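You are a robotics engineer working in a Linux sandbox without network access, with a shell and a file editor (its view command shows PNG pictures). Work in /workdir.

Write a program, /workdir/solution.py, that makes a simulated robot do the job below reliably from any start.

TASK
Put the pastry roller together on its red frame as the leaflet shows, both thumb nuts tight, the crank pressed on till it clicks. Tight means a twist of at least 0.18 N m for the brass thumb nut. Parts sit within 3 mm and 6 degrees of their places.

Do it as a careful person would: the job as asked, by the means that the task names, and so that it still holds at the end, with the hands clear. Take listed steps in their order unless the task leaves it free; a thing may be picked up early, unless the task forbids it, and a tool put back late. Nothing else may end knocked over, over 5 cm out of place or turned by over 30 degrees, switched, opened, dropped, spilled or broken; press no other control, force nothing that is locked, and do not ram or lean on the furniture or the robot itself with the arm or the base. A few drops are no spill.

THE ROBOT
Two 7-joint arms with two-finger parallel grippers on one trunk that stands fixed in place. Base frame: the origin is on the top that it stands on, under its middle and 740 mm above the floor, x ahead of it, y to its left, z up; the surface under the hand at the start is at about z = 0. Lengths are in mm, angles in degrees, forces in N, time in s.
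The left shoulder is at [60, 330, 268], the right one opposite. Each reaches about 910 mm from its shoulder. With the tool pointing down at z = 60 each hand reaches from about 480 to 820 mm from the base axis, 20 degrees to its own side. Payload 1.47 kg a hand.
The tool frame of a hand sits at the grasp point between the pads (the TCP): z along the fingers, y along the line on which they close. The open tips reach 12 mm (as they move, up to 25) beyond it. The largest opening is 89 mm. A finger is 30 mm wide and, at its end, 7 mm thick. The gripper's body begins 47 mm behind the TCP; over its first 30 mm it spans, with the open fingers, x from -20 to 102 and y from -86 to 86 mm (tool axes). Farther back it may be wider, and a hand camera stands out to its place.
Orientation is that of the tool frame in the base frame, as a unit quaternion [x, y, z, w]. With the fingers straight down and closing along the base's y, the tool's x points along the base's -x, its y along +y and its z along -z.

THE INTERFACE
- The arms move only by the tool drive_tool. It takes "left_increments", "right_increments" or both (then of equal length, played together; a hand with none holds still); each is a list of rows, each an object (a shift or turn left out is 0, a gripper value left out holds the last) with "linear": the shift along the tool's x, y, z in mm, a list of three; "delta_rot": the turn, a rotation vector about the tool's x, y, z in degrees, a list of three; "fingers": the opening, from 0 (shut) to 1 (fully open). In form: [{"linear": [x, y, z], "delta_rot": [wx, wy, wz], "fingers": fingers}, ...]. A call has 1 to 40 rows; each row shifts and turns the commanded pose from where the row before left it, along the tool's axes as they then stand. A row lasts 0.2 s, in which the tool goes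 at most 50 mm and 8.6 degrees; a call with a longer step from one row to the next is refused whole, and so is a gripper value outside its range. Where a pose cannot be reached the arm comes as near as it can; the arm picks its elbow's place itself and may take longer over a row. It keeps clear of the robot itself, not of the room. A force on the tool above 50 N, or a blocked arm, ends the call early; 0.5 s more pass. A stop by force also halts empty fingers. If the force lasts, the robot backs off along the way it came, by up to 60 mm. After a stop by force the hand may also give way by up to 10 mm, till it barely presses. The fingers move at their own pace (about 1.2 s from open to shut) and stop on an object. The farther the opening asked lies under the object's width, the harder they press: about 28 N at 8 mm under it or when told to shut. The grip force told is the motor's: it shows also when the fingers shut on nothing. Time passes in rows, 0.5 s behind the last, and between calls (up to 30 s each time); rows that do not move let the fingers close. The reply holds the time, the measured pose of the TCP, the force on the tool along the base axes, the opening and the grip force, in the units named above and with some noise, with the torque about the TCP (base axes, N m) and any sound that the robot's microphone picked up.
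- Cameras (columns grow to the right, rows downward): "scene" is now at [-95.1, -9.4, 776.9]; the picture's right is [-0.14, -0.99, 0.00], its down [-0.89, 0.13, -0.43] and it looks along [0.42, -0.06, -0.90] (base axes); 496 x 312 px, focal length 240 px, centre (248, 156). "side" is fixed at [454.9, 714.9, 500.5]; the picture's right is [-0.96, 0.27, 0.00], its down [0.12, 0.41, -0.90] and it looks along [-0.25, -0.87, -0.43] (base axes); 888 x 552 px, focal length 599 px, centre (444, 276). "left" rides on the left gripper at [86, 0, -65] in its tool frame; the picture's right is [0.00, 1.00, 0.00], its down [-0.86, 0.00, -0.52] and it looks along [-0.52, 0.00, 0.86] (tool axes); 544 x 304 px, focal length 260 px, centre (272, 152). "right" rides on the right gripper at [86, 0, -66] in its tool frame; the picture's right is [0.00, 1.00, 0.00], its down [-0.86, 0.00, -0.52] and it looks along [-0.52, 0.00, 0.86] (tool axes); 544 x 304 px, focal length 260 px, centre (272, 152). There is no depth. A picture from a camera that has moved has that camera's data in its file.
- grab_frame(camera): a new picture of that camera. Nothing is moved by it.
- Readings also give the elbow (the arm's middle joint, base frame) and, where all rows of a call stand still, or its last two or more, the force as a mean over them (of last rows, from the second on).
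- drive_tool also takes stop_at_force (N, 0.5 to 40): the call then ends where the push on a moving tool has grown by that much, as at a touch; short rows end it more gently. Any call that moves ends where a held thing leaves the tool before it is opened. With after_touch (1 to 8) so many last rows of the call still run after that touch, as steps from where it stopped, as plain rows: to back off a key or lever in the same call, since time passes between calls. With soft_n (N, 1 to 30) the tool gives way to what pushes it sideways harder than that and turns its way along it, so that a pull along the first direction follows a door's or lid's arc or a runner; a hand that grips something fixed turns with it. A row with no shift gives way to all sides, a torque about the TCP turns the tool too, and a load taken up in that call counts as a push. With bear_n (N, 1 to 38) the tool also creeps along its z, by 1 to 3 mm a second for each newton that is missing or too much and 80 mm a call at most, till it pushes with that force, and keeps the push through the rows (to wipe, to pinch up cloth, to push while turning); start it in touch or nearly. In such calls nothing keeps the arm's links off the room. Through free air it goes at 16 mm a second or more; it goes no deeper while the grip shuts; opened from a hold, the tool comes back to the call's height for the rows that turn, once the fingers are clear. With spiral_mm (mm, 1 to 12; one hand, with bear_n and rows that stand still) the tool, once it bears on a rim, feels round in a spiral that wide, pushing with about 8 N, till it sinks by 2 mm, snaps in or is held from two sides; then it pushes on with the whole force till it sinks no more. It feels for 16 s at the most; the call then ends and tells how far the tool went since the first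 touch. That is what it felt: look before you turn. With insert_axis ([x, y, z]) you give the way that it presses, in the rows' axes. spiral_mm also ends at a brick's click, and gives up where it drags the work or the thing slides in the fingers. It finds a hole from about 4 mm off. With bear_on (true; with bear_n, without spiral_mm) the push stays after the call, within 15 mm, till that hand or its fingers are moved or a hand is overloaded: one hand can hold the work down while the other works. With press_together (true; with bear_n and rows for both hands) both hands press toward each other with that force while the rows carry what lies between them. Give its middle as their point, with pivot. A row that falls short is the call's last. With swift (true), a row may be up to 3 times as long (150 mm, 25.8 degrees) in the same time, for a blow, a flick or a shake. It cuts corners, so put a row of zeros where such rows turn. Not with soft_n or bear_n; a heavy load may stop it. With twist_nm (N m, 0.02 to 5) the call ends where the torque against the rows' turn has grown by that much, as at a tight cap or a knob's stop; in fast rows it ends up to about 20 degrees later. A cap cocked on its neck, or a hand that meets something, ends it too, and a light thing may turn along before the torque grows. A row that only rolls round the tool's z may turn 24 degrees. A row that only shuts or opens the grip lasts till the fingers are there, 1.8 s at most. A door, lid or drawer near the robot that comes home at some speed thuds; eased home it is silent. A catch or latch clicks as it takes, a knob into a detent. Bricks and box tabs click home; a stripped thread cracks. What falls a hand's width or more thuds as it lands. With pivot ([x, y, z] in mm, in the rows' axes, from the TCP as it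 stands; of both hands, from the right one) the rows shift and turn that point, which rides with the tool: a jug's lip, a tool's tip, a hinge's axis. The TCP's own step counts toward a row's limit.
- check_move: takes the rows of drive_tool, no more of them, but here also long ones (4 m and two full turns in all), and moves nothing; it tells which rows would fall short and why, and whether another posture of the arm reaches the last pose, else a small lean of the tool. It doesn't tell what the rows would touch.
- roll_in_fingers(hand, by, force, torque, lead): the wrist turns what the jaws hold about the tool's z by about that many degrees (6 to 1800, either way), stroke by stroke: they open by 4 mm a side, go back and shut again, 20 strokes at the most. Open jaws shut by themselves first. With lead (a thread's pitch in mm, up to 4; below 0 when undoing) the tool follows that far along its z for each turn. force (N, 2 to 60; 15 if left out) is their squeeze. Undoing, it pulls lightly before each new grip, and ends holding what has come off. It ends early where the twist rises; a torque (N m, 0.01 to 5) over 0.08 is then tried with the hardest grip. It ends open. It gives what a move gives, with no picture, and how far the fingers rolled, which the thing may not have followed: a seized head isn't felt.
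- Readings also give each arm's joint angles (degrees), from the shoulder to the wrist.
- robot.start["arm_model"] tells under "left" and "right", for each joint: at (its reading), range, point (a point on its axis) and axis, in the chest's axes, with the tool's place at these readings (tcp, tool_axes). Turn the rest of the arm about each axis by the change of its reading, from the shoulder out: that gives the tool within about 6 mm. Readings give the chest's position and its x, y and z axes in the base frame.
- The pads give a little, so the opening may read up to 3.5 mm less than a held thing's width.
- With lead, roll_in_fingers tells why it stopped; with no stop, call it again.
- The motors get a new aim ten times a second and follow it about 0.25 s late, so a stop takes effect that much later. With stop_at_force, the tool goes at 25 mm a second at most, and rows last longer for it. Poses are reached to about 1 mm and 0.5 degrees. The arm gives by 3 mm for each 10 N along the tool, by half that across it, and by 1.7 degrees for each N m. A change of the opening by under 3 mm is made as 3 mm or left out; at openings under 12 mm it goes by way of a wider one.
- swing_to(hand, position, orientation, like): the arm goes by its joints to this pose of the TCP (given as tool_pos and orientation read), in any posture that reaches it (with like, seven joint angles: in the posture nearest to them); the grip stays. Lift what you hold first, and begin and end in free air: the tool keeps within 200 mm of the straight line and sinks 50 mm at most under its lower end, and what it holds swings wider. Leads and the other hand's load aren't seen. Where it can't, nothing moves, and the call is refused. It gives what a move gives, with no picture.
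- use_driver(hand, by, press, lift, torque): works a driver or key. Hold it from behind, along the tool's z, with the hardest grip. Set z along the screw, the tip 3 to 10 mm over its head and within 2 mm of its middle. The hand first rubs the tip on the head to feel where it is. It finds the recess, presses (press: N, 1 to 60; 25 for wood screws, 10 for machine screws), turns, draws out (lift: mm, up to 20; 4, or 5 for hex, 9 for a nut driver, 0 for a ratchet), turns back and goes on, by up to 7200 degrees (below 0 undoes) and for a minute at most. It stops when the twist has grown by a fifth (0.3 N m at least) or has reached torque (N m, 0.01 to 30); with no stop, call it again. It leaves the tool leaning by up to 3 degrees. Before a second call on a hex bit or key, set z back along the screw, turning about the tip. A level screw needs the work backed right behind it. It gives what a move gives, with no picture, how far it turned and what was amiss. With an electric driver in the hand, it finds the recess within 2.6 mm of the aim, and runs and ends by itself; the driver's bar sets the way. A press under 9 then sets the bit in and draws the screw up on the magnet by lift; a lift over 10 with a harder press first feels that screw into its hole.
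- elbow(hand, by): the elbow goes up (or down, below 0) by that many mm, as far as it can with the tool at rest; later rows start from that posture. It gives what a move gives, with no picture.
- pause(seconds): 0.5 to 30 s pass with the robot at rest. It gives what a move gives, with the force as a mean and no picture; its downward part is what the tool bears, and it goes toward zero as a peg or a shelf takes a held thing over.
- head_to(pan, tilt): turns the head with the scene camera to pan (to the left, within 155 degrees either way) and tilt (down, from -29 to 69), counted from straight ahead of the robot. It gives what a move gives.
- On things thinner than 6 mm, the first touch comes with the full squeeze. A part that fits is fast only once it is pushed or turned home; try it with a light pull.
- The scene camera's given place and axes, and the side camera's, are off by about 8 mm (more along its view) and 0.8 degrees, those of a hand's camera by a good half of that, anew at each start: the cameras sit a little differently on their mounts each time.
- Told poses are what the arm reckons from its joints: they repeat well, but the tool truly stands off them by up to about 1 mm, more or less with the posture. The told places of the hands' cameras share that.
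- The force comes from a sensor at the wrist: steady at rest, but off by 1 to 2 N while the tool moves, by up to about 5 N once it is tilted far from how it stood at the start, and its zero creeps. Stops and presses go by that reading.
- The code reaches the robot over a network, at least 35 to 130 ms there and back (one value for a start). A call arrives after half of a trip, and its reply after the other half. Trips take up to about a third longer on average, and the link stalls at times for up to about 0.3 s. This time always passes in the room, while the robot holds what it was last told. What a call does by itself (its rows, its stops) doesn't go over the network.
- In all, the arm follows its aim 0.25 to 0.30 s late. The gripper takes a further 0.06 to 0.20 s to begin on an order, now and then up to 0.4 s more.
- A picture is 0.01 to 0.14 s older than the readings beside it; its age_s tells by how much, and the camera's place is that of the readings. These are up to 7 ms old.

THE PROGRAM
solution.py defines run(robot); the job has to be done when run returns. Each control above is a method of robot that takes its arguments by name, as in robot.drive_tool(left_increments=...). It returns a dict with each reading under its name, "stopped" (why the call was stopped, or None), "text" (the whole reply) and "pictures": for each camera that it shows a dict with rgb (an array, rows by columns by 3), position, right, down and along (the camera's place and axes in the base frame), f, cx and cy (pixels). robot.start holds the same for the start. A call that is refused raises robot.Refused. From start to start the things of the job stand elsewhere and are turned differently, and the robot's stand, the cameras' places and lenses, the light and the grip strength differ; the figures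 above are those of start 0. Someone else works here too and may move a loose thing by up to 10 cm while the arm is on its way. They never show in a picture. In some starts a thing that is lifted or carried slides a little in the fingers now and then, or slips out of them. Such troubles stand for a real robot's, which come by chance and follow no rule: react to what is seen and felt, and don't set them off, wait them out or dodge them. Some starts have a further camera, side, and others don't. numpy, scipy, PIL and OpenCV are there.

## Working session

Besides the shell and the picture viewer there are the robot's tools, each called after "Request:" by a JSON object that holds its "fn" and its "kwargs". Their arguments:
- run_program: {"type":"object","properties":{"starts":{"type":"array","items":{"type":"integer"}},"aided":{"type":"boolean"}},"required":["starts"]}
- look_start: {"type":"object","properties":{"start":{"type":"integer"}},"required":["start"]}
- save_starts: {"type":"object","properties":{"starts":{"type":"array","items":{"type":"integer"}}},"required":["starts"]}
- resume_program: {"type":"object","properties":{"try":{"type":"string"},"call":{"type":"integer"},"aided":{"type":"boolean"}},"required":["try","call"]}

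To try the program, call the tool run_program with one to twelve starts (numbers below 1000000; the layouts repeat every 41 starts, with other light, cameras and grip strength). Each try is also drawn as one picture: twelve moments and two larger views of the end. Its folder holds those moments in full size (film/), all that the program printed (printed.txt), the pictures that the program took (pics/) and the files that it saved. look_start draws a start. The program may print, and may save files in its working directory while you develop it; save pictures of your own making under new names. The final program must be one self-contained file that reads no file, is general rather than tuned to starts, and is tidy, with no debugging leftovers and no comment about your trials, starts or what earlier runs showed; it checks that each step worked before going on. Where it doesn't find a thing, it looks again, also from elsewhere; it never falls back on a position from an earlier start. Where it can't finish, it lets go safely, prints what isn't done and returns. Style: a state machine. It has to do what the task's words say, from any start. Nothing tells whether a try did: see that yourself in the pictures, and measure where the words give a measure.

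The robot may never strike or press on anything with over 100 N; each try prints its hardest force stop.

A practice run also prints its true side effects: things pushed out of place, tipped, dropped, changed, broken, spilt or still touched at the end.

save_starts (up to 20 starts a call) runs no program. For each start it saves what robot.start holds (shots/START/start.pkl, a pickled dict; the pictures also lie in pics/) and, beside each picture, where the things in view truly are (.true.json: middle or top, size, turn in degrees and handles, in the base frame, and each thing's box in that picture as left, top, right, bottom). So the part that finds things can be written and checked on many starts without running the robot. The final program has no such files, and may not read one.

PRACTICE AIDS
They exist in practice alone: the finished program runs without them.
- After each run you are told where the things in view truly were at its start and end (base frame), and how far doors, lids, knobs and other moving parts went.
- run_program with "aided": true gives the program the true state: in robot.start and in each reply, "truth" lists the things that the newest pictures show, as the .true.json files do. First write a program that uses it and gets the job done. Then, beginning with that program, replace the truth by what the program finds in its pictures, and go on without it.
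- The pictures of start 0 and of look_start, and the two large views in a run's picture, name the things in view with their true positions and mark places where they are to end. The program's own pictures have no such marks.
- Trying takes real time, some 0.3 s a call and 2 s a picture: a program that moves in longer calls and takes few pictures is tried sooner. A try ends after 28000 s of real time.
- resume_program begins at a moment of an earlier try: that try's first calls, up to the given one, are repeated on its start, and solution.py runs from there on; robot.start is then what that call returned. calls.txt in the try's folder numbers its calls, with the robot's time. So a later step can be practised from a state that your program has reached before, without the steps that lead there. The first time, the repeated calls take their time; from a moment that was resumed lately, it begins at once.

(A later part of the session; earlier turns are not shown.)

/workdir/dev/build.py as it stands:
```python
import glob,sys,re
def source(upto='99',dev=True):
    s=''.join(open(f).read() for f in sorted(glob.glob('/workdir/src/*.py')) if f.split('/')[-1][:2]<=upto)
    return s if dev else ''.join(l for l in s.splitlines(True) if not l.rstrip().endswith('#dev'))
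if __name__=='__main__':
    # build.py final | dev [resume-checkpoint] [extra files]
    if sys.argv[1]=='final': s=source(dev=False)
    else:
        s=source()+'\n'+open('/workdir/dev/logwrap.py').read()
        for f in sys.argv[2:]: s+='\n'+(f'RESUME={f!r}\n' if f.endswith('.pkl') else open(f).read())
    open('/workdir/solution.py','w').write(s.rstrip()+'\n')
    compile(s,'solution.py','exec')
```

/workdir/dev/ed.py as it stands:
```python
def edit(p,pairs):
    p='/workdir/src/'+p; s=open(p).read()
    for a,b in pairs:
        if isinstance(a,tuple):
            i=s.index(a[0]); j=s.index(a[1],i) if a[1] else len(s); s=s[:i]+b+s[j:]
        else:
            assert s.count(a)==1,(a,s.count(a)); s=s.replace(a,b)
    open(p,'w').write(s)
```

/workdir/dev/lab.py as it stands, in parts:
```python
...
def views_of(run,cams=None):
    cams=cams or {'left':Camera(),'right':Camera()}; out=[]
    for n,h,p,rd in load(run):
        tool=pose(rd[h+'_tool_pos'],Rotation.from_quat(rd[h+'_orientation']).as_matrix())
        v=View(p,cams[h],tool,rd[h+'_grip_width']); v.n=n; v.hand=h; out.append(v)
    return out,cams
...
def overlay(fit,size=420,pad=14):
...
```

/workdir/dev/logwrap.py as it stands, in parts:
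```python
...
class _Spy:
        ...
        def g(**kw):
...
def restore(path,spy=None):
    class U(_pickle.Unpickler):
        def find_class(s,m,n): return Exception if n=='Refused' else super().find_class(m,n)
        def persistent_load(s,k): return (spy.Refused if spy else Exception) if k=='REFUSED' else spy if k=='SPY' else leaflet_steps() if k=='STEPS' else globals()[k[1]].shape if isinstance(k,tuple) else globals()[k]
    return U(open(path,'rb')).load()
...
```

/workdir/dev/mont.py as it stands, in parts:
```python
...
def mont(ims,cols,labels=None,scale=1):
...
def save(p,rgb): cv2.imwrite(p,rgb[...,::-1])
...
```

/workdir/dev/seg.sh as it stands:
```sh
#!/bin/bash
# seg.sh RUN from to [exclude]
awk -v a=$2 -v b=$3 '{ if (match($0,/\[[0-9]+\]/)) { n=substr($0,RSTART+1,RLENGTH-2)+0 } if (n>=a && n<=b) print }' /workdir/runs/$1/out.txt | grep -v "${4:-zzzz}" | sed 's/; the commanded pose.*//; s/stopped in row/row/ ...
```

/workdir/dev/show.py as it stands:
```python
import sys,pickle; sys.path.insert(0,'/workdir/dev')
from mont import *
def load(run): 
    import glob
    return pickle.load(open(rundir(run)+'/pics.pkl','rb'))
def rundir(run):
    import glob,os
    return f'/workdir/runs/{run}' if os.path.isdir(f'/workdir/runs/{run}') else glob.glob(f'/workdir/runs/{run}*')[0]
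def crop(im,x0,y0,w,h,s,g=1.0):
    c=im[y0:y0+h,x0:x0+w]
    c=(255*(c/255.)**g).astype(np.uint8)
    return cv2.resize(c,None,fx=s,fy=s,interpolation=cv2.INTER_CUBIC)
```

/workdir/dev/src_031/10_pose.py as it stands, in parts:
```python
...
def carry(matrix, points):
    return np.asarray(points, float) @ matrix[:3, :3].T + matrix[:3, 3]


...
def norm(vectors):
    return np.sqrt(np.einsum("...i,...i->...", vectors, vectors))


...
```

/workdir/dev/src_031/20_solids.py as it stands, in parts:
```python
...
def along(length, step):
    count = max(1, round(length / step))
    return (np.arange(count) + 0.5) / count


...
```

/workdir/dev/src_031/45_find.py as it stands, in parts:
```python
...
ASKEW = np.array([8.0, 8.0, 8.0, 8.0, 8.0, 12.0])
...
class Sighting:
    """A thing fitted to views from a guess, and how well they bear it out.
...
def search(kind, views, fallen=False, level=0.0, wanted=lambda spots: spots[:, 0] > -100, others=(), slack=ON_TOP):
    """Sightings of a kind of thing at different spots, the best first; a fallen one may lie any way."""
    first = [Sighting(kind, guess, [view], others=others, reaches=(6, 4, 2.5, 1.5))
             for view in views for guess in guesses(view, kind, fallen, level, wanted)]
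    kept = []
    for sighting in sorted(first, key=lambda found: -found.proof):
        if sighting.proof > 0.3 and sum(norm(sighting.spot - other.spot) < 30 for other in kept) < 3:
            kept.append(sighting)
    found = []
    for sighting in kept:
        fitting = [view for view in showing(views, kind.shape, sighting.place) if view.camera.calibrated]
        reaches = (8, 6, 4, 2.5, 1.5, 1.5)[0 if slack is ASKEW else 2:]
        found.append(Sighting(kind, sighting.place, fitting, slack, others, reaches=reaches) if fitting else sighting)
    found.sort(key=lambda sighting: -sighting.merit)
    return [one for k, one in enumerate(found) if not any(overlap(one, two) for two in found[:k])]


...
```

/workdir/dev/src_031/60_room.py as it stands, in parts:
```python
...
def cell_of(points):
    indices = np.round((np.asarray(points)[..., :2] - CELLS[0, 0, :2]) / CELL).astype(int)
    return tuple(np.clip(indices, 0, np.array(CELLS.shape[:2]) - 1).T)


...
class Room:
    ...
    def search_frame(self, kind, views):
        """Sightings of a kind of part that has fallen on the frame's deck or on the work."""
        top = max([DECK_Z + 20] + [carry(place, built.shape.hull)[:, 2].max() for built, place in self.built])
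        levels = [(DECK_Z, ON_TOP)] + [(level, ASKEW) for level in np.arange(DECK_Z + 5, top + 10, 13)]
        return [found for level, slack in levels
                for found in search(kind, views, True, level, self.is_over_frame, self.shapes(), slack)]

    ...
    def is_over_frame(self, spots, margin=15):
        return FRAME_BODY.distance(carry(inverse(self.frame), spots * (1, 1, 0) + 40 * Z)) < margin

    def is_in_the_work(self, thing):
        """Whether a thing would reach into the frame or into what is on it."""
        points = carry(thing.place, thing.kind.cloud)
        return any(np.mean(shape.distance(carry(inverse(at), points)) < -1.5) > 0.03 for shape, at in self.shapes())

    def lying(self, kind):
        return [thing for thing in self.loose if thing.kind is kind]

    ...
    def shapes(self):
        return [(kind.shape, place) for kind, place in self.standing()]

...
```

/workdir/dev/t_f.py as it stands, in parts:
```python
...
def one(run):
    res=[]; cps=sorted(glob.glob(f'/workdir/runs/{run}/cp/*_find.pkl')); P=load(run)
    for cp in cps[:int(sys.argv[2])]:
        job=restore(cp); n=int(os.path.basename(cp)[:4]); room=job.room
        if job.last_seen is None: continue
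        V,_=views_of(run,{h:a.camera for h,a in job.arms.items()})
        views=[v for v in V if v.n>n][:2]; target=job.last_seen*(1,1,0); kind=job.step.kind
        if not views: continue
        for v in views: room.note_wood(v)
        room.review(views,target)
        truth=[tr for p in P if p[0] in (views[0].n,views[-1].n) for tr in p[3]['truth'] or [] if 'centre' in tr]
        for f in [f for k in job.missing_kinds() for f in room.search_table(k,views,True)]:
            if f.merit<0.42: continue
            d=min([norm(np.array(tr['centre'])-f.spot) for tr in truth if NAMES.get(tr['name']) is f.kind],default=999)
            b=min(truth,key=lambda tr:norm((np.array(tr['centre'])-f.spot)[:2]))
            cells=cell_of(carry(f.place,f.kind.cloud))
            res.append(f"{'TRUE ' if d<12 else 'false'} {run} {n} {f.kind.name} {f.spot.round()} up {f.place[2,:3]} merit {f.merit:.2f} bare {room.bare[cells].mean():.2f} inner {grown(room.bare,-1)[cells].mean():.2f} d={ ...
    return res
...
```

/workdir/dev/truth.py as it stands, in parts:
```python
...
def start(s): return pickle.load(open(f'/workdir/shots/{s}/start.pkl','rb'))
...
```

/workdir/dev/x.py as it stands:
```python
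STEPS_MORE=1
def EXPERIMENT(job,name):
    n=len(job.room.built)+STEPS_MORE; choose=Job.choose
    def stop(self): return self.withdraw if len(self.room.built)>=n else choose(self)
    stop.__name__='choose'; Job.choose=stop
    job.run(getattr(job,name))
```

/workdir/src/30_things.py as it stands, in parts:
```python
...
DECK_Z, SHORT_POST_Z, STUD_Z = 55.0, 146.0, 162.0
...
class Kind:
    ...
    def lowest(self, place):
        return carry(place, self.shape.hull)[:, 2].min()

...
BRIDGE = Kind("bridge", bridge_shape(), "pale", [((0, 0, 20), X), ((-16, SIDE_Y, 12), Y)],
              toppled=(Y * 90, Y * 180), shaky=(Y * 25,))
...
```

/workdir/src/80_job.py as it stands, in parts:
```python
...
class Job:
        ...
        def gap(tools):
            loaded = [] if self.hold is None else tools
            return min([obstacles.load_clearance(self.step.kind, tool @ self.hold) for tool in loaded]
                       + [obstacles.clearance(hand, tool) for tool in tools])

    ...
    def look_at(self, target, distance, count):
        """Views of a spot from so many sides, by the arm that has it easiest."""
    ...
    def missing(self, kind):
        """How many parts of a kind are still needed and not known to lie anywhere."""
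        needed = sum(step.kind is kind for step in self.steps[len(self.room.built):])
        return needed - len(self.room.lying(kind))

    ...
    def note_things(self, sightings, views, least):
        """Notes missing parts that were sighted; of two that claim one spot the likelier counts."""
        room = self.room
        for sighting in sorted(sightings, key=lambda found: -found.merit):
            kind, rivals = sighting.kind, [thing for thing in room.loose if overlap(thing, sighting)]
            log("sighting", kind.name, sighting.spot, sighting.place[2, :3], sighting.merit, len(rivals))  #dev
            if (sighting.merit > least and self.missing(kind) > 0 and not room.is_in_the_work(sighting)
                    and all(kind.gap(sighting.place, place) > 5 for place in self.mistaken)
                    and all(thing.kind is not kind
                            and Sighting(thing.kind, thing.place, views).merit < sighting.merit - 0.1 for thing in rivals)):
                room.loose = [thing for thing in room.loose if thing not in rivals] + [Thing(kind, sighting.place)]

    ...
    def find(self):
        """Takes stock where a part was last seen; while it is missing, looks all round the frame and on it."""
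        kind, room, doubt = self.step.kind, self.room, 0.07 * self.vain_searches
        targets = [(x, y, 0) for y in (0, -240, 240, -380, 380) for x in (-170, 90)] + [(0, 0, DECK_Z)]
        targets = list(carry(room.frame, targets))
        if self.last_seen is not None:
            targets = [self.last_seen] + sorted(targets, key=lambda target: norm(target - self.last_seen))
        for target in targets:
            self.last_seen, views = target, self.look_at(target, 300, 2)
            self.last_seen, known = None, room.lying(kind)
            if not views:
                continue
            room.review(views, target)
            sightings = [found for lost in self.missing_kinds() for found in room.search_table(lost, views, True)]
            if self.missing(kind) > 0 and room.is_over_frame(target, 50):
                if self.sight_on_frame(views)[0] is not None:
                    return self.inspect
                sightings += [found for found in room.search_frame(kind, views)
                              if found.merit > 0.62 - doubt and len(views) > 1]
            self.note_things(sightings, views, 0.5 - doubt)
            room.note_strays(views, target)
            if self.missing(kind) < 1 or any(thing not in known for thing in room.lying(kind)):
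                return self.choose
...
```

```bash
cd /workdir && python3 - <<'E'
s=open('/workdir/dev/t_f.py').read()
s=s.replace("if f.merit<0.42: continue","if f.merit<0.33 or f.merit>0.66: continue\n            g=Sighting(f.kind,f.place,views,np.array([4,4,2,5,5,6.]),room.shapes(),reaches=(4,2.5,1.5,1.5))")
s=s.replace("merit {f.merit:.2f}","merit {f.merit:.2f} -> {g.merit:.2f} low {f.kind.lowest(g.place):.1f} turn {norm(g.fit.moved[3:5]):.0f}")
open('/workdir/dev/t_f2.py','w').write(s)
E
python3 dev/t_f2.py 032 14 > pics/t_f2.txt; sort pics/t_f2.txt | awk '{for(i=1;i<=NF;i++) if($i=="->") m=$(i+1); if (m>0.48||$1=="TRUE") print}' | cut -c1-190
```

```text
TRUE  032_start35 346 thumb nut [102.  37.   9.] up [-0.  0. -1.] merit 0.54 -> 0.52 low -0.5 turn 4 bare 1.00 inner 1.00 d=1 brass thumb nut tilt 180
TRUE  032_start36 458 bridge [ 391. -174.   27.] up [-1. -0. -0.] merit 0.56 -> 0.63 low -3.5 turn 9 bare 1.00 inner 1.00 d=1 roller bridge tilt 90
TRUE  032_start36 740 bridge [ 261. -350.   28.] up [-1.  0.  0.] merit 0.63 -> 0.63 low 0.5 turn 1 bare 1.00 inner 1.00 d=1 roller bridge tilt 90
TRUE  032_start36 860 bridge [ 263. -348.   28.] up [-1. -0. -0.] merit 0.55 -> 0.62 low -4.5 turn 2 bare 1.00 inner 1.00 d=4 roller bridge tilt 90
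TRUE  032_start36 941 bridge [ 260. -351.   27.] up [-1. -0. -0.] merit 0.61 -> 0.60 low -1.2 turn 0 bare 1.00 inner 1.00 d=1 roller bridge tilt 90
TRUE  032_start36 974 bridge [ 261. -350.   28.] up [-1.  0.  0.] merit 0.61 -> 0.62 low -1.2 turn 0 bare 1.00 inner 1.00 d=1 roller bridge tilt 90
TRUE  032_start38 354 bearing block [208.  52.   8.] up [ 0.  1. -0.] merit 0.66 -> 0.73 low -2.3 turn 2 bare 1.00 inner 1.00 d=3 bearing block tilt 90
TRUE  032_start38 971 crank [ 326. -517.   10.] up [-0.  0. -1.] merit 0.65 -> 0.66 low -0.5 turn 1 bare 1.00 inner 1.00 d=1 roller crank tilt 90
TRUE  032_start39 347 bearing block [347.  13.   8.] up [0. 1. 0.] merit 0.65 -> 0.69 low -1.5 turn 3 bare 1.00 inner 1.00 d=4 bearing block tilt 89
TRUE  032_start39 64 bearing block [454. -95.   8.] up [-0.  1.  0.] merit 0.60 -> 0.62 low -1.3 turn 7 bare 1.00 inner 1.00 d=11 bearing block tilt 90
TRUE  032_start39 782 thumb nut [356. 112.  11.] up [-0.78  0.    0.63] merit 0.62 -> 0.66 low -0.6 turn 3 bare 1.00 inner 1.00 d=1 brass thumb nut tilt 49
TRUE  032_start60 1033 crank [ 213. -529.   23.] up [-0.24 -0.97 -0.  ] merit 0.44 -> 0.66 low -2.2 turn 8 bare 1.00 inner 1.00 d=1 roller crank tilt 17
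TRUE  032_start60 664 thumb nut [ 406. -142.    9.] up [-0.  0.  1.] merit 0.66 -> 0.66 low -5.0 turn 6 bare 1.00 inner 1.00 d=1 brass thumb nut tilt 180
TRUE  032_start68 122 wooden roller [ 357. -388.   17.] up [-0. -0.  1.] merit 0.58 -> 0.62 low -1.8 turn 1 bare 1.00 inner 1.00 d=1 wooden drive roller tilt 90
TRUE  032_start68 139 wooden roller [ 320. -398.   17.] up [-0. -0.  1.] merit 0.60 -> 0.63 low -1.9 turn 0 bare 1.00 inner 1.00 d=1 wooden drive roller tilt 90
false 032_start35 516 chute [ 203. -512.    9.] up [-0.  0. -1.] merit 0.48 -> 0.52 low -1.9 turn 3 bare 0.34 inner 0.27 d=195 roller crank tilt 90
false 032_start36 281 bearing block [410. 332.   8.] up [-0.  1.  0.] merit 0.48 -> 0.51 low -1.4 turn 4 bare 0.41 inner 0.22 d=225 yellow stamp button tilt 0
false 032_start38 148 bearing block [434. 168.  15.] up [ 0.  0. -1.] merit 0.51 -> 0.55 low 0.5 turn 3 bare 0.12 inner 0.02 d=256 green stamp shell tilt 0
false 032_start38 603 thumb nut [376. 182.  12.] up [-0.78  0.    0.63] merit 0.51 -> 0.50 low -0.2 turn 1 bare 0.38 inner 0.15 d=320 orange stamp shell tilt 0
false 032_start38 603 thumb nut [448. 263.  13.] up [-1.  0.  0.] merit 0.52 -> 0.58 low -0.1 turn 4 bare 0.72 inner 0.43 d=427 orange stamp shell tilt 0
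false 032_start38 68 bearing block [466. 183.   8.] up [ 0.  1. -0.] merit 0.50 -> 0.51 low -0.1 turn 1 bare 0.65 inner 0.49 d=309 yellow stamp shell tilt 0
false 032_start38 715 crank [ 286. -327.   10.] up [ 0. -0. -1.] merit 0.52 -> 0.52 low -1.2 turn 2 bare 1.00 inner 1.00 d=323 bearing block tilt 0
false 032_start38 971 crank [ 543. -264.   23.] up [-0.24 -0.97  0.  ] merit 0.46 -> 0.49 low -1.3 turn 2 bare 1.00 inner 1.00 d=333 brass thumb nut tilt 0
false 032_start39 459 bearing block [447. 321.   8.] up [ 0.  1. -0.] merit 0.54 -> 0.61 low -2.6 turn 11 bare 0.13 inner 0.01 d=232 green stamp shell tilt 0
false 032_start39 683 thumb nut [273. 299.  11.] up [-0.78 -0.    0.63] merit 0.49 -> 0.50 low -0.6 turn 2 bare 0.95 inner 0.82 d=278 orange stamp shell tilt 0
false 032_start39 683 thumb nut [379. 333.  12.] up [-0.78 -0.    0.63] merit 0.58 -> 0.56 low -0.1 turn 0 bare 0.46 inner 0.21 d=313 yellow stamp shell tilt 0
false 032_start39 683 thumb nut [421. 328.  12.] up [-0.78 -0.    0.63] merit 0.57 -> 0.56 low -0.2 turn 1 bare 0.44 inner 0.17 d=319 yellow stamp shell tilt 0
false 032_start39 683 thumb nut [447. 414.  13.] up [-1.  0.  0.] merit 0.58 -> 0.63 low 0.3 turn 3 bare 0.60 inner 0.26 d=409 yellow stamp shell tilt 0
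false 032_start39 740 thumb nut [376. 338.  12.] up [-0.78  0.    0.63] merit 0.47 -> 0.50 low 0.3 turn 2 bare 0.43 inner 0.17 d=260 orange stamp shell tilt 0
false 032_start39 767 thumb nut [448. 298.  12.] up [-0.78 -0.    0.63] merit 0.47 -> 0.56 low -0.5 turn 2 bare 0.50 inner 0.19 d=208 green stamp shell tilt 0
false 032_start39 767 thumb nut [449. 414.  13.] up [-1.  0.  0.] merit 0.53 -> 0.57 low 0.5 turn 3 bare 0.54 inner 0.20 d=316 green stamp shell tilt 0
false 032_start39 782 thumb nut [289. 301.  12.] up [-0.78  0.    0.63] merit 0.44 -> 0.55 low -0.5 turn 4 bare 1.00 inner 1.00 d=201 orange stamp shell tilt 0
false 032_start39 782 thumb nut [448. 414.  13.] up [-1.  0.  0.] merit 0.57 -> 0.54 low -0.2 turn 3 bare 0.70 inner 0.26 d=316 green stamp shell tilt 0
false 032_start60 1264 crank [353. -80.  10.] up [-0.  0.  1.] merit 0.48 -> 0.53 low -4.2 turn 5 bare 1.00 inner 1.00 d=471 bearing block tilt 0
false 032_start60 1291 crank [ 546. -216.   23.] up [-0.24 -0.97 -0.  ] merit 0.45 -> 0.52 low -1.0 turn 4 bare 0.01 inner 0.00 d=457 pastry roller leaflet tilt 0
false 032_start60 734 thumb nut [263. 276.  12.] up [-0.78 -0.    0.63] merit 0.53 -> 0.53 low 0.1 turn 1 bare 0.21 inner 0.04 d=321 yellow stamp shell tilt 0
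false 032_start60 734 thumb nut [358. 283.  13.] up [-1.  0.  0.] merit 0.53 -> 0.53 low -0.0 turn 1 bare 0.11 inner 0.05 d=287 yellow stamp shell tilt 0
false 032_start60 814 thumb nut [263. 279.  12.] up [-0.78 -0.    0.63] merit 0.49 -> 0.50 low 0.2 turn 2 bare 0.29 inner 0.08 d=339 brass thumb nut tilt 180
```

```bash
cd /workdir && python3 - <<'E'
exec(open('/workdir/dev/ed.py').read())
edit('45_find.py',[
('''        reaches = (8, 6, 4, 2.5, 1.5, 1.5)[0 if slack is ASKEW else 2:]
        found.append(Sighting(kind, sighting.place, fitting, slack, others, reaches=reaches) if fitting else sighting)
''','''        if fitting:
            reaches = (8, 6, 4, 2.5, 1.5, 1.5)[0 if slack is ASKEW else 2:]
            sighting = Sighting(kind, sighting.place, fitting, slack, others, reaches=reaches)
        if fallen and len(fitting) > 1 and sighting.merit < 0.6:
            leaning = Sighting(kind, sighting.place, fitting, ASKEW / 2, others)
            sighting = leaning if leaning.merit > sighting.merit + 0.15 else sighting
        found.append(sighting)
'''),
])
edit('60_room.py',[
('''    def lying(self, kind):''','''    def is_unlikely(self, thing):
        """Whether a thing would lie toppled where something else has stood all along."""
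        return thing.place[2, 2] < 0.95 and self.bare[cell_of(carry(thing.place, thing.kind.cloud))].mean() < 0.9

    def lying(self, kind):'''),
])
edit('80_job.py',[
('''            if (sighting.merit > least and self.missing(kind) > 0 and not room.is_in_the_work(sighting)
                    and all(kind.gap(sighting.place, place) > 5 for place in self.mistaken)
                    and all(thing.kind is not kind
                            and Sighting(thing.kind, thing.place, views).merit < sighting.merit - 0.1 for thing in rivals)):
                room.loose''','''            merit = sighting.merit - 0.2 * room.is_unlikely(sighting)
            if (merit > least and self.missing(kind) > 0 and not room.is_in_the_work(sighting)
                    and all(kind.gap(sighting.place, place) > 5 for place in self.mistaken)
                    and all(thing.kind is not kind and Sighting(thing.kind, thing.place, views).merit < merit - 0.1
                            for thing in rivals)):
                room.loose'''),
])
E
dev/seg.sh 032_start37 395 470 "zzz" 200 | head -70; ls runs/032_start37/cp | awk -F_ '$1>400 && $1<600' | tr '\n' ' '
```

```text
 [395] on frame 0.2 [ 0.32 -0.41 0.2 0.58 0. 0.24] [0.88 0.89 0.85 0.95 0.97]
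[395] t=615 == choose (bridge)
 [395] try bridge True right 1.95 [ 208.15 -126.57 12. ] [-0. 0. -1.] 39.2 
 [396] travel right [ 208.15 -126.57 141.92] 207
[397] t=619 == approach (bridge)
 [398] confirm bridge [ 208.55 -126.11 11.98] [ 0.4 0.47 -0.01 0. -0. 0.12] [0.86 0.86 0.86 0.86 0.81 0.9 1. ]
 [400] confirm bridge [ 208.42 -126.24 11.62] [-0.1 -0.11 -0.27 0. -0. 0.04] [0.85 0.85 0.86 0.84 0.84 0.87 1. ]
 [402] at grasp [ 0.66 0.1 -0.38] [-0.2 -0.3 0.6]
[402] t=625 == grasp (bridge)
 [405] gripped 21.8 [-0.1 -0.1 0.4] [-0.71 -0.62 -0.04 -0. -0. 0.44] [0.73 0.71 0.5 ]
 [405] aside [0. 0. 0.]
 [408] load 21.8 [0.77 0.77] [-0.04 0.36 0.1 ] [-0.04 0.36 0.1 ]
[408] t=630 == offer (bridge)
FORCED DROP offer bridge
 [409] travel right [ 342.32 -261.35 255.06] 130
bridge: it slipped out of the fingers
[415] t=639 == recover (bridge)
[416] t=642 == choose (bridge)
[416] t=642 == find (bridge)
 [417] travel right [ 342.39 -278.14 216. ] 315
 [421] TEXT right hand out of reach, approached as far as the arm can: row 1
 [423] travel right [ 342.39 -246.74 216. ] 216
 [427] on frame 27.33 [-0.88 0.19 2.33 0.35 -0.64 -0.05] [0.24 0.26 0.16 0.53 0.75]
 [427] sighting bridge [ 530.19 -410.32 12.02] [ 0. -0. -1.] 0.37 0
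 [427] sighting bridge [ 498.79 -176.76 27.72] [-1. -0. -0.] 0.34 0
 [427] sighting bridge [ 520.47 -156.44 12.02] [ 0. 0. -1.] 0.31 0
 [428] travel right [ 355.57 -259.52 271. ] 216
 [432] travel right [ 339.87 -243.82 271. ] 271
 [435] on frame -0.49 [ 0.17 -0.39 -0.49 1.59 0.16 -0.79] [0.28 0.24 0.43 0.88 0.83]
 [435] sighting bridge [ 505.69 -275.06 27.73] [-1. -0. 0.] 0.36 0
 [435] sighting bridge [ 599.17 -344.95 12. ] [-0. -0. -1.] 0.32 0
 [436] travel right [ 445.56 -259. 216. ] 271
 [440] travel right [ 429.86 -274.7 216. ] 216
 [443] sighting bridge [ 505.44 -191.13 28. ] [-1. -0. 0.] 0.34 0
 [444] travel right [ 185.57 -260.5 216. ] 216
 [448] travel right [ 169.87 -244.8 216. ] 280
 [451] TEXT right hand out of reach, approached as far as the arm can: row 1
 [452] sighting bridge [ 495.63 -441.07 11.96] [-0. -0. 1.] 0.52 0
 [452] sighting bridge [ 140.73 -544.47 12.05] [-0. -0. -1.] 0.3 1
[452] t=726 == choose (bridge)
 [452] try bridge False right 19.14 [ 495.63 -441.07 12. ] [ 0. 0. -1.] 33.5 
 [453] travel right [ 515.38 -513.83 133. ] 280
[455] t=739 == approach (bridge)
 [456] confirm bridge [ 500.48 -442.66 11.99] [ 4.55 -1.62 -0.01 0. -0. 3.29] [0.01 0.04 0.04 0.08 1. 0.07 0.96]
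[457] t=740 == choose (bridge)
[457] t=740 == find (bridge)
 [458] travel right [ 495.63 -456.77 216. ] 133
 [462] travel right [ 495.63 -425.37 216. ] 216
 [466] review crank [ 402.92 -581.43 9.61] [ 2.24 -3.06 -0.05 0. 0. -0.09] [0.78 0.5 ]
 [466] sighting bridge [ 800.19 -227.31 12.02] [-0. -0. 1.] 0.32 0
 [466] sighting bridge [ 529.05 -410.97 27.76] [-1. -0. -0.] 0.27 0
 [467] travel right [ 446.95 -499. 216. ] 216
0402_grasp.pkl 0408_offer.pkl 0415_recover.pkl 0416_choose.pkl 0416_find.pkl 0452_choose.pkl 0455_approach.pkl 0457_choose.pkl 0457_find.pkl 0563_recover.pkl 0564_choose.pkl 0564_find.pkl 
```

```bash
cd /workdir && cat > dev/t_d3.py <<'E'
exec(open('/workdir/dev/lab.py').read())
class S: n=0
SPY=S()
run='032_start37'
job=restore(f'/workdir/runs/{run}/cp/0416_find.pkl'); room=job.room
V,_=views_of(run,{h:a.camera for h,a in job.arms.items()})
P=load(run)
print([t for p in P if 416<p[0]<430 for t in p[3]['truth'] if t['name']=='roller bridge'][0])
vs=[v for v in V if v.n>416][:4]; ims=[]
for views in (vs[:2],vs[2:4]):
  t=time.time(); F=sorted(room.search_frame(BRIDGE,views),key=lambda f:-f.merit); print(time.time()-t)
  for f in F[:4]:
        print(f.spot,f.place[2,:3],np.array([f.merit,f.likeness,f.fit.support,f.fit.detail,f.filled,f.apart]),room.is_in_the_work(f))
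  ims+=overlay(F[0].fit,400,40) if F else [v.rgb for v in views]
save('/workdir/pics/a.png',mont(ims,4,None,1.0))
E
python3 dev/t_d3.py
```

```text
{'name': 'roller bridge', 'centre': [342.0, -260.0, 161.0], 'size': [155.0, 55.0, 24.0], 'yaw': -100.0, 'tilt': 24, 'foot_top_z': [136.0, 186.0]}
10.118457555770874
18.362838745117188
[ 341.87 -260.45  161.29] [-0.4   0.03  0.92] [0.84 0.84 0.87 0.72 0.9  0.78] False
[ 329.09 -253.66  139.69] [-0.25  0.03  0.97] [0.34 0.41 0.42 0.36 0.71 0.63] False
[ 278.46 -229.02   69.85] [-0.18 -0.08 -0.98] [0.34 0.36 0.34 0.49 0.41 0.86] True
[ 287.92 -293.83   89.09] [-0.36 -0.02  0.93] [0.34 0.34 0.38 0.17 0.55 0.83] False
```

View /workdir/pics/a.png

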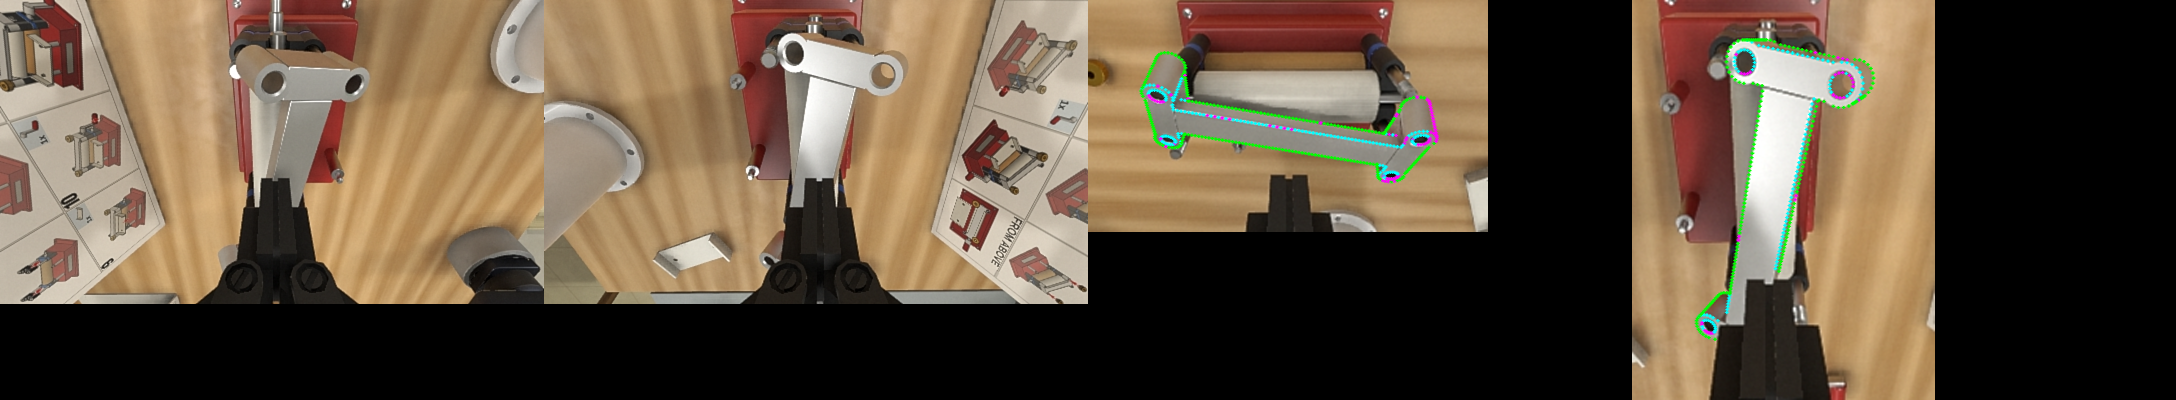

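```bash
cd /workdir && python3 - <<'E'
exec(open('/workdir/dev/ed.py').read())
edit('80_job.py',[
('''for x in (-170, 90)] + [(0, 0, DECK_Z)]
        targets = list(carry(room.frame, targets))
''','''for x in (-170, 90)] + [(0, 0, 0)]
        targets = list(carry(room.frame, targets))
'''),
('''            self.last_seen, views = target, self.look_at(target, 300, 2)
''','''            over_frame = room.is_over_frame(target, 30)
            self.last_seen = target
            views = self.look_at(target * (1, 1, 0) + over_frame * DECK_Z * Z, 300, 2)
'''),
('''            if self.missing(kind) > 0 and room.is_over_frame(target, 50):''','''            if self.missing(kind) > 0 and over_frame:'''),
])
E
sed -n '/def find/,/states: fetching/p' src/80_job.py; python3 dev/build.py dev /workdir/runs/032_start63/cp/0528_choose.pkl dev/x.py
```

```text
    def find(self):
        """Takes stock where a part was last seen; while it is missing, looks all round the frame and on it."""
        kind, room, doubt = self.step.kind, self.room, 0.07 * self.vain_searches
        targets = [(x, y, 0) for y in (0, -240, 240, -380, 380) for x in (-170, 90)] + [(0, 0, 0)]
        targets = list(carry(room.frame, targets))
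        if self.last_seen is not None:
            targets = [self.last_seen] + sorted(targets, key=lambda target: norm(target - self.last_seen))
        for target in targets:
            over_frame = room.is_over_frame(target, 30)
            self.last_seen = target
            views = self.look_at(target * (1, 1, 0) + over_frame * DECK_Z * Z, 300, 2)
            self.last_seen, known = None, room.lying(kind)
            if not views:
                continue
            room.review(views, target)
            sightings = [found for lost in self.missing_kinds() for found in room.search_table(lost, views, True)]
            if self.missing(kind) > 0 and over_frame:
                if self.sight_on_frame(views)[0] is not None:
                    return self.inspect
                sightings += [found for found in room.search_frame(kind, views)
                              if found.merit > 0.62 - doubt and len(views) > 1]
            self.note_things(sightings, views, 0.5 - doubt)
            room.note_strays(views, target)
            if self.missing(kind) < 1 or any(thing not in known for thing in room.lying(kind)):
                return self.choose
            strays = [thing for thing in room.loose if isinstance(thing, Stray) and thing.colour == kind.marks[0][0]]
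            if self.setbacks < PATIENCE // 2 and self.reach_to_shove(strays):
                return self.shove
        self.mistaken = []
        self.vain_searches += 1
        self.setbacks += PATIENCE // 4
        raise Trouble("it is not to be found")

    # ------------------------------------------------------------ states: fetching a part
```

Request:
{"fn": "resume_program", "kwargs": {"try": "032_start63", "call": 528, "aided": true}}

```text
start 63: the program ran to its end; ended at 866 s after 34 calls; force stops 0; side effects: none; picture: runs/033_start63/film.png
truly, at the start (base frame, mm): bearing block middle [544.0, -18.0, 15.0], turned -148.0 degrees; bearing block middle [128.0, -204.0, 15.0], turned 144.0 degrees; roller spacer middle [193.0, 43.0, 5.0], turned 81.0 degrees; bearing block middle [203.0, -244.0, 15.0], turned -153.0 degrees; bearing block middle [279.0, 15.0, 15.0], turned -48.0 degrees; roller spacer middle [347.0, -100.0, 5.0], turned -180.0 degrees; wooden drive roller middle [347.0, -402.0, 18.0], turned -95.0 degrees; white top roller middle [381.0, -489.0, 18.0], turned -77.0 degrees; roller bridge middle [405.0, 26.0, 12.0], turned 65.0 degrees; feed chute middle [134.0, -555.0, 9.0], turned 141.0 degrees; brass thumb nut middle [390.0, -103.0, 9.0], turned -103.0 degrees; brass thumb nut middle [114.0, -73.0, 9.0], turned -28.0 degrees; roller crank middle [346.0, -583.0, 10.0], turned 0.0 degrees; pastry roller leaflet middle [600.0, -296.0, 133.0], turned -88.0 degrees; yellow stamp shell middle [360.0, 170.0, 17.0], turned -90.0 degrees; green stamp shell middle [440.0, 170.0, 17.0], turned -100.0 degrees
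truly, at the end (base frame, mm): bearing block middle [340.0, -190.0, 109.0], turned -90.0 degrees; bearing block middle [339.0, -330.0, 70.0], turned 90.0 degrees; roller spacer middle [340.0, -330.0, 90.0], turned 89.0 degrees; bearing block middle [340.0, -330.0, 109.0], turned 90.0 degrees; bearing block middle [340.0, -190.0, 70.0], turned -90.0 degrees; roller spacer middle [341.0, -190.0, 90.0], turned 90.0 degrees; wooden drive roller middle [339.0, -270.0, 80.0], turned 180.0 degrees; white top roller middle [381.0, -489.0, 18.0], turned -77.0 degrees; roller bridge middle [405.0, 26.0, 12.0], turned 65.0 degrees; feed chute middle [134.0, -555.0, 9.0], turned 141.0 degrees; brass thumb nut middle [390.0, -103.0, 9.0], turned -103.0 degrees; brass thumb nut middle [114.0, -73.0, 9.0], turned -28.0 degrees; roller crank middle [346.0, -583.0, 10.0], turned 0.0 degrees; stamp spring middle [390.0, 412.0, 11.0], turned -90.0 degrees; pink tiffin tier middle [325.0, -760.0, 15.0], turned 0.0 degrees; stamp spring middle [390.0, 340.0, 11.0], turned -90.0 degrees
Not done: chute
Not done: crank
clock 866.3 real 1026 cpu 2
```

```bash
cd /workdir && dev/seg.sh 033_start63 528 545 "sighting\|review" 230 | head -20; cat > dev/x_multi.py <<'E'
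def main(robot):
    global RESUME
    def off(path):
        job=restore(path,robot); return max(np.abs(a.joints-np.array(robot.start[h+'_joint angles'])).max() for h,a in job.arms.items())
    RESUME=min(CANDIDATES,key=off); print('resuming',RESUME,off(RESUME))
    job=restore(RESUME,robot); n,name=_os.path.basename(RESUME)[:-4].split('_',1); robot.n=int(n)
    EXPERIMENT(job,name)
E
cat > dev/x_c.py <<'E'
CANDIDATES=['/workdir/runs/'+p for p in ('032_start68/cp/0275_choose.pkl','032_start37/cp/0416_choose.pkl','032_start36/cp/0492_choose.pkl','032_start39/cp/0740_find.pkl','032_start38/cp/0854_find.pkl','032_start60/cp/1033_find.pkl')]
E
ls runs/032_start36/cp | awk -F_ '$1>480 && $1<510'; ls runs/032_start39/cp | awk -F_ '$1>730 && $1<750'; python3 dev/build.py dev dev/x.py dev/x_multi.py dev/x_c.py
```

```text
[528] t=803 == choose (upper right block)
 [528] try upper right block True right 0.47 [260. -70. 15.] [-0. -0. -1.] 32 
 [529] check: right hand would fall short: row 1 (row 1: the arm would meet the other arm; short by 16.0 mm and 0.0 degrees; another posture of the arm reaches the last pose)
 [530] check: right hand would fall short: row 1, 2, 3, 4, 5 (row 1: the arm would meet the other arm; short by 67.0 mm and 0.0 degrees; another posture of the arm reaches the last pose)
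 [531] travel right [260. -70. 148.] 130
[533] t=810 == approach (upper right block)
 [534] confirm bearing block [257.86 -69.45 14.66] [-2.07 0.59 -0.18 -0. 0. 0.02] [0.9 0.9 0.95 0.73 1. 0.94 1. ]
 [536] confirm bearing block [257.67 -69.37 14.57] [-0.13 0.04 -0.31 -0. 0. -0.02] [0.84 0.84 0.93 0.68 1. 0.97 1. ]
 [538] at grasp [-0.39 0.27 -0.1 ] [ 0.3 -0.5 0.4]
[538] t=816 == grasp (upper right block)
 [541] gripped 14.1 [ 0.3 -0.6 0.6] [-0.16 0.35 -0.03 -0. 0. -0.06] [0.92 0.41 0.4 ]
 [541] aside [0. 0. 0.]
 [544] load 14.1 [0.9 0.9] [-0.1 0.49 -1.1 ] [-0.1 0.49 -1.1 ]
[544] t=821 == offer (upper right block)
 [545] travel right [ 339.98 -330.37 250.23] 225
0483_set_down.pkl
0492_choose.pkl
0496_approach.pkl
0498_choose.pkl
0498_find.pkl
0733_offer.pkl
0739_recover.pkl
0740_choose.pkl
0740_find.pkl
0749_choose.pkl
```

Request:
{"fn": "resume_program", "kwargs": {"try": "032_start68", "call": 275, "aided": true}}

```text
start 68: the program ran to its end; ended at 546 s after 78 calls; force stops 0; side effects: none; picture: runs/034_start68/film.png
truly, at the start (base frame, mm): bearing block middle [406.0, -258.0, 15.0], turned -161.0 degrees; bearing block middle [239.0, -151.0, 15.0], turned 146.0 degrees; roller spacer middle [212.0, -329.0, 5.0], turned 118.0 degrees; bearing block middle [448.0, -127.0, 15.0], turned -101.0 degrees; bearing block middle [192.0, -257.0, 15.0], turned 135.0 degrees; roller spacer middle [164.0, -93.0, 5.0], turned 34.0 degrees; wooden drive roller middle [364.0, -405.0, 18.0], turned -95.0 degrees; white top roller middle [353.0, -482.0, 18.0], turned -94.0 degrees; roller bridge middle [594.0, 32.0, 12.0], turned -158.0 degrees; feed chute middle [174.0, -476.0, 9.0], turned -121.0 degrees; brass thumb nut middle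 [333.0, 91.0, 9.0], turned 31.0 degrees; brass thumb nut middle [388.0, -108.0, 9.0], turned -8.0 degrees; roller crank middle [492.0, -578.0, 10.0], turned -18.0 degrees; yellow stamp shell middle [360.0, 170.0, 17.0], turned -90.0 degrees; green stamp shell middle [440.0, 170.0, 17.0], turned -100.0 degrees; pastry roller leaflet middle [613.0, -255.0, 133.0], turned -93.0 degrees
truly, at the end (base frame, mm): bearing block middle [406.0, -258.0, 15.0], turned -161.0 degrees; bearing block middle [341.0, -330.0, 70.0], turned 90.0 degrees; roller spacer middle [340.0, -330.0, 90.0], turned 90.0 degrees; bearing block middle [341.0, -190.0, 70.0], turned -90.0 degrees; bearing block middle [192.0, -257.0, 15.0], turned 135.0 degrees; roller spacer middle [340.0, -190.0, 90.0], turned -90.0 degrees; wooden drive roller middle [340.0, -270.0, 80.0], turned 180.0 degrees; white top roller middle [353.0, -482.0, 18.0], turned -94.0 degrees; roller bridge middle [594.0, 32.0, 12.0], turned -158.0 degrees; feed chute middle [174.0, -476.0, 9.0], turned -121.0 degrees; brass thumb nut middle [333.0, 91.0, 9.0], turned 31.0 degrees; brass thumb nut middle [388.0, -108.0, 9.0], turned -8.0 degrees; roller crank middle [492.0, -578.0, 10.0], turned -18.0 degrees; pink tiffin tier middle [325.0, -760.0, 15.0], turned 0.0 degrees; stamp spring middle [390.0, 412.0, 11.0], turned -90.0 degrees; stamp spring middle [390.0, 340.0, 11.0], turned -90.0 degrees
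Not done: chute
Not done: crank
clock 546.2 real 640 cpu 11
```

Request:
{"fn": "resume_program", "kwargs": {"try": "032_start37", "call": 416, "aided": true}}

```text
start 37: the program ran to its end; ended at 762 s after 65 calls; force stops 0; side effects: none; picture: runs/035_start37/film.png
truly, at the start (base frame, mm): bearing block middle [477.0, 24.0, 15.0], turned -12.0 degrees; bearing block middle [193.0, -381.0, 15.0], turned 61.0 degrees; roller spacer middle [145.0, 120.0, 5.0], turned -83.0 degrees; bearing block middle [446.0, -162.0, 15.0], turned -141.0 degrees; bearing block middle [407.0, -34.0, 15.0], turned -176.0 degrees; roller spacer middle [426.0, -232.0, 5.0], turned 170.0 degrees; wooden drive roller middle [378.0, -399.0, 18.0], turned -79.0 degrees; white top roller middle [381.0, -481.0, 18.0], turned -83.0 degrees; roller bridge middle [209.0, -126.0, 12.0], turned -104.0 degrees; feed chute middle [140.0, -531.0, 9.0], turned -156.0 degrees; brass thumb nut middle [318.0, -67.0, 9.0], turned 75.0 degrees; brass thumb nut middle [293.0, 17.0, 9.0], turned 33.0 degrees; roller crank middle [403.0, -583.0, 10.0], turned 2.0 degrees; pastry roller leaflet middle [607.0, -268.0, 133.0], turned -88.0 degrees
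truly, at the end (base frame, mm): bearing block middle [340.0, -330.0, 70.0], turned -90.0 degrees; bearing block middle [340.0, -330.0, 109.0], turned 90.0 degrees; roller spacer middle [340.0, -190.0, 89.0], turned 91.0 degrees; bearing block middle [340.0, -190.0, 70.0], turned -90.0 degrees; bearing block middle [340.0, -189.0, 109.0], turned 90.0 degrees; roller spacer middle [340.0, -330.0, 89.0], turned 90.0 degrees; wooden drive roller middle [341.0, -269.0, 79.0], turned 180.0 degrees; white top roller middle [340.0, -260.0, 118.0], turned 0.0 degrees; roller bridge middle [339.0, -260.0, 136.0], turned 90.0 degrees; feed chute middle [140.0, -531.0, 9.0], turned -156.0 degrees; brass thumb nut middle [318.0, -67.0, 9.0], turned 75.0 degrees; brass thumb nut middle [293.0, 17.0, 9.0], turned 33.0 degrees; roller crank middle [403.0, -583.0, 10.0], turned 2.0 degrees; pink tiffin tier middle [325.0, -760.0, 15.0], turned 0.0 degrees; stamp spring middle [390.0, 412.0, 11.0], turned -90.0 degrees; stamp spring middle [390.0, 340.0, 11.0], turned -90.0 degrees
Not done: chute
Not done: crank
clock 762.1 real 1012 cpu 29
```

Request:
{"fn": "resume_program", "kwargs": {"try": "032_start39", "call": 740, "aided": true}}

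```text
start 39: the program ran to its end; ended at 1500 s after 67 calls; force stops 0; side effects: none; picture: runs/036_start39/film.png
truly, at the start (base frame, mm): bearing block middle [396.0, 140.0, 15.0], turned -11.0 degrees; bearing block middle [345.0, 39.0, 15.0], turned -37.0 degrees; roller spacer middle [173.0, -5.0, 5.0], turned 11.0 degrees; bearing block middle [430.0, 20.0, 15.0], turned 143.0 degrees; bearing block middle [454.0, -45.0, 15.0], turned 106.0 degrees; roller spacer middle [189.0, 88.0, 5.0], turned 117.0 degrees; wooden drive roller middle [394.0, -279.0, 18.0], turned -92.0 degrees; white top roller middle [355.0, -346.0, 18.0], turned -85.0 degrees; roller bridge middle [285.0, 216.0, 12.0], turned -176.0 degrees; feed chute middle [168.0, -96.0, 9.0], turned 15.0 degrees; brass thumb nut middle [479.0, -107.0, 9.0], turned -103.0 degrees; brass thumb nut middle [262.0, 92.0, 9.0], turned -42.0 degrees; roller crank middle [392.0, -424.0, 10.0], turned 7.0 degrees; pastry roller leaflet middle [622.0, -70.0, 133.0], turned -90.0 degrees; yellow stamp shell middle [360.0, 320.0, 17.0], turned -90.0 degrees; green stamp shell middle [440.0, 320.0, 17.0], turned -100.0 degrees
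truly, at the end (base frame, mm): bearing block middle [341.0, -180.0, 70.0], turned -90.0 degrees; bearing block middle [340.0, -180.0, 109.0], turned -91.0 degrees; roller spacer middle [340.0, -40.0, 89.0], turned -90.0 degrees; bearing block middle [340.0, -40.0, 70.0], turned 90.0 degrees; bearing block middle [340.0, -40.0, 109.0], turned -90.0 degrees; roller spacer middle [340.0, -180.0, 89.0], turned 89.0 degrees; wooden drive roller middle [340.0, -119.0, 79.0], turned -180.0 degrees; white top roller middle [340.0, -110.0, 118.0], turned 180.0 degrees; roller bridge middle [339.0, -110.0, 136.0], turned -90.0 degrees; feed chute middle [168.0, -96.0, 9.0], turned 15.0 degrees; brass thumb nut middle [320.0, -40.0, 157.0], turned 143.0 degrees; brass thumb nut middle [360.0, -180.0, 157.0], turned -10.0 degrees; roller crank middle [392.0, -424.0, 10.0], turned 7.0 degrees; stamp spring middle [390.0, 562.0, 11.0], turned -90.0 degrees; blue tiffin lid middle [325.0, -738.0, 14.0], turned 0.0 degrees; stamp spring middle [390.0, 490.0, 11.0], turned -90.0 degrees
Not done: chute
Not done: crank
clock 1500.1 real 1946 cpu 7
```

Request:
{"fn": "resume_program", "kwargs": {"try": "032_start38", "call": 854, "aided": true}}

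```text
start 38: the program ran to its end; ended at 1699 s after 98 calls; force stops 0; side effects: none; picture: runs/037_start38/film.png
truly, at the start (base frame, mm): bearing block middle [199.0, -286.0, 15.0], turned 145.0 degrees; bearing block middle [252.0, -19.0, 15.0], turned 132.0 degrees; roller spacer middle [270.0, -105.0, 5.0], turned 23.0 degrees; bearing block middle [430.0, -221.0, 15.0], turned 47.0 degrees; bearing block middle [136.0, -188.0, 15.0], turned 58.0 degrees; roller spacer middle [417.0, 51.0, 5.0], turned -36.0 degrees; wooden drive roller middle [411.0, -426.0, 18.0], turned -79.0 degrees; white top roller middle [427.0, -505.0, 18.0], turned -91.0 degrees; roller bridge middle [455.0, -90.0, 12.0], turned -88.0 degrees; feed chute middle [154.0, -475.0, 9.0], turned 8.0 degrees; brass thumb nut middle [165.0, -99.0, 9.0], turned 109.0 degrees; brass thumb nut middle [122.0, -13.0, 9.0], turned -102.0 degrees; roller crank middle [387.0, -581.0, 10.0], turned 9.0 degrees; pastry roller leaflet middle [618.0, -222.0, 133.0], turned -90.0 degrees; green stamp shell middle [440.0, 170.0, 17.0], turned -100.0 degrees; yellow stamp shell middle [360.0, 170.0, 17.0], turned -90.0 degrees
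truly, at the end (base frame, mm): bearing block middle [340.0, -330.0, 109.0], turned -90.0 degrees; bearing block middle [340.0, -330.0, 70.0], turned -90.0 degrees; roller spacer middle [340.0, -330.0, 89.0], turned -90.0 degrees; bearing block middle [340.0, -189.0, 70.0], turned 90.0 degrees; bearing block middle [340.0, -189.0, 109.0], turned -90.0 degrees; roller spacer middle [340.0, -189.0, 89.0], turned -90.0 degrees; wooden drive roller middle [340.0, -267.0, 79.0], turned -180.0 degrees; white top roller middle [340.0, -260.0, 118.0], turned 0.0 degrees; roller bridge middle [340.0, -260.0, 136.0], turned 90.0 degrees; feed chute middle [284.0, -260.0, 102.0], turned 90.0 degrees; brass thumb nut middle [320.0, -190.0, 157.0], turned -55.0 degrees; brass thumb nut middle [360.0, -330.0, 157.0], turned -178.0 degrees; roller crank middle [338.0, -376.0, 54.0], turned 180.0 degrees; pink tiffin tier middle [325.0, -760.0, 15.0], turned 0.0 degrees; stamp spring middle [390.0, 340.0, 11.0], turned -90.0 degrees; orange stamp button middle [450.0, 340.0, 10.0], turned -90.0 degrees
[950] t=1696 == withdraw (crank)
  [951] travel right [ 300. -700.  330.] 207
clock 1699.2 real 2248 cpu 10
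```

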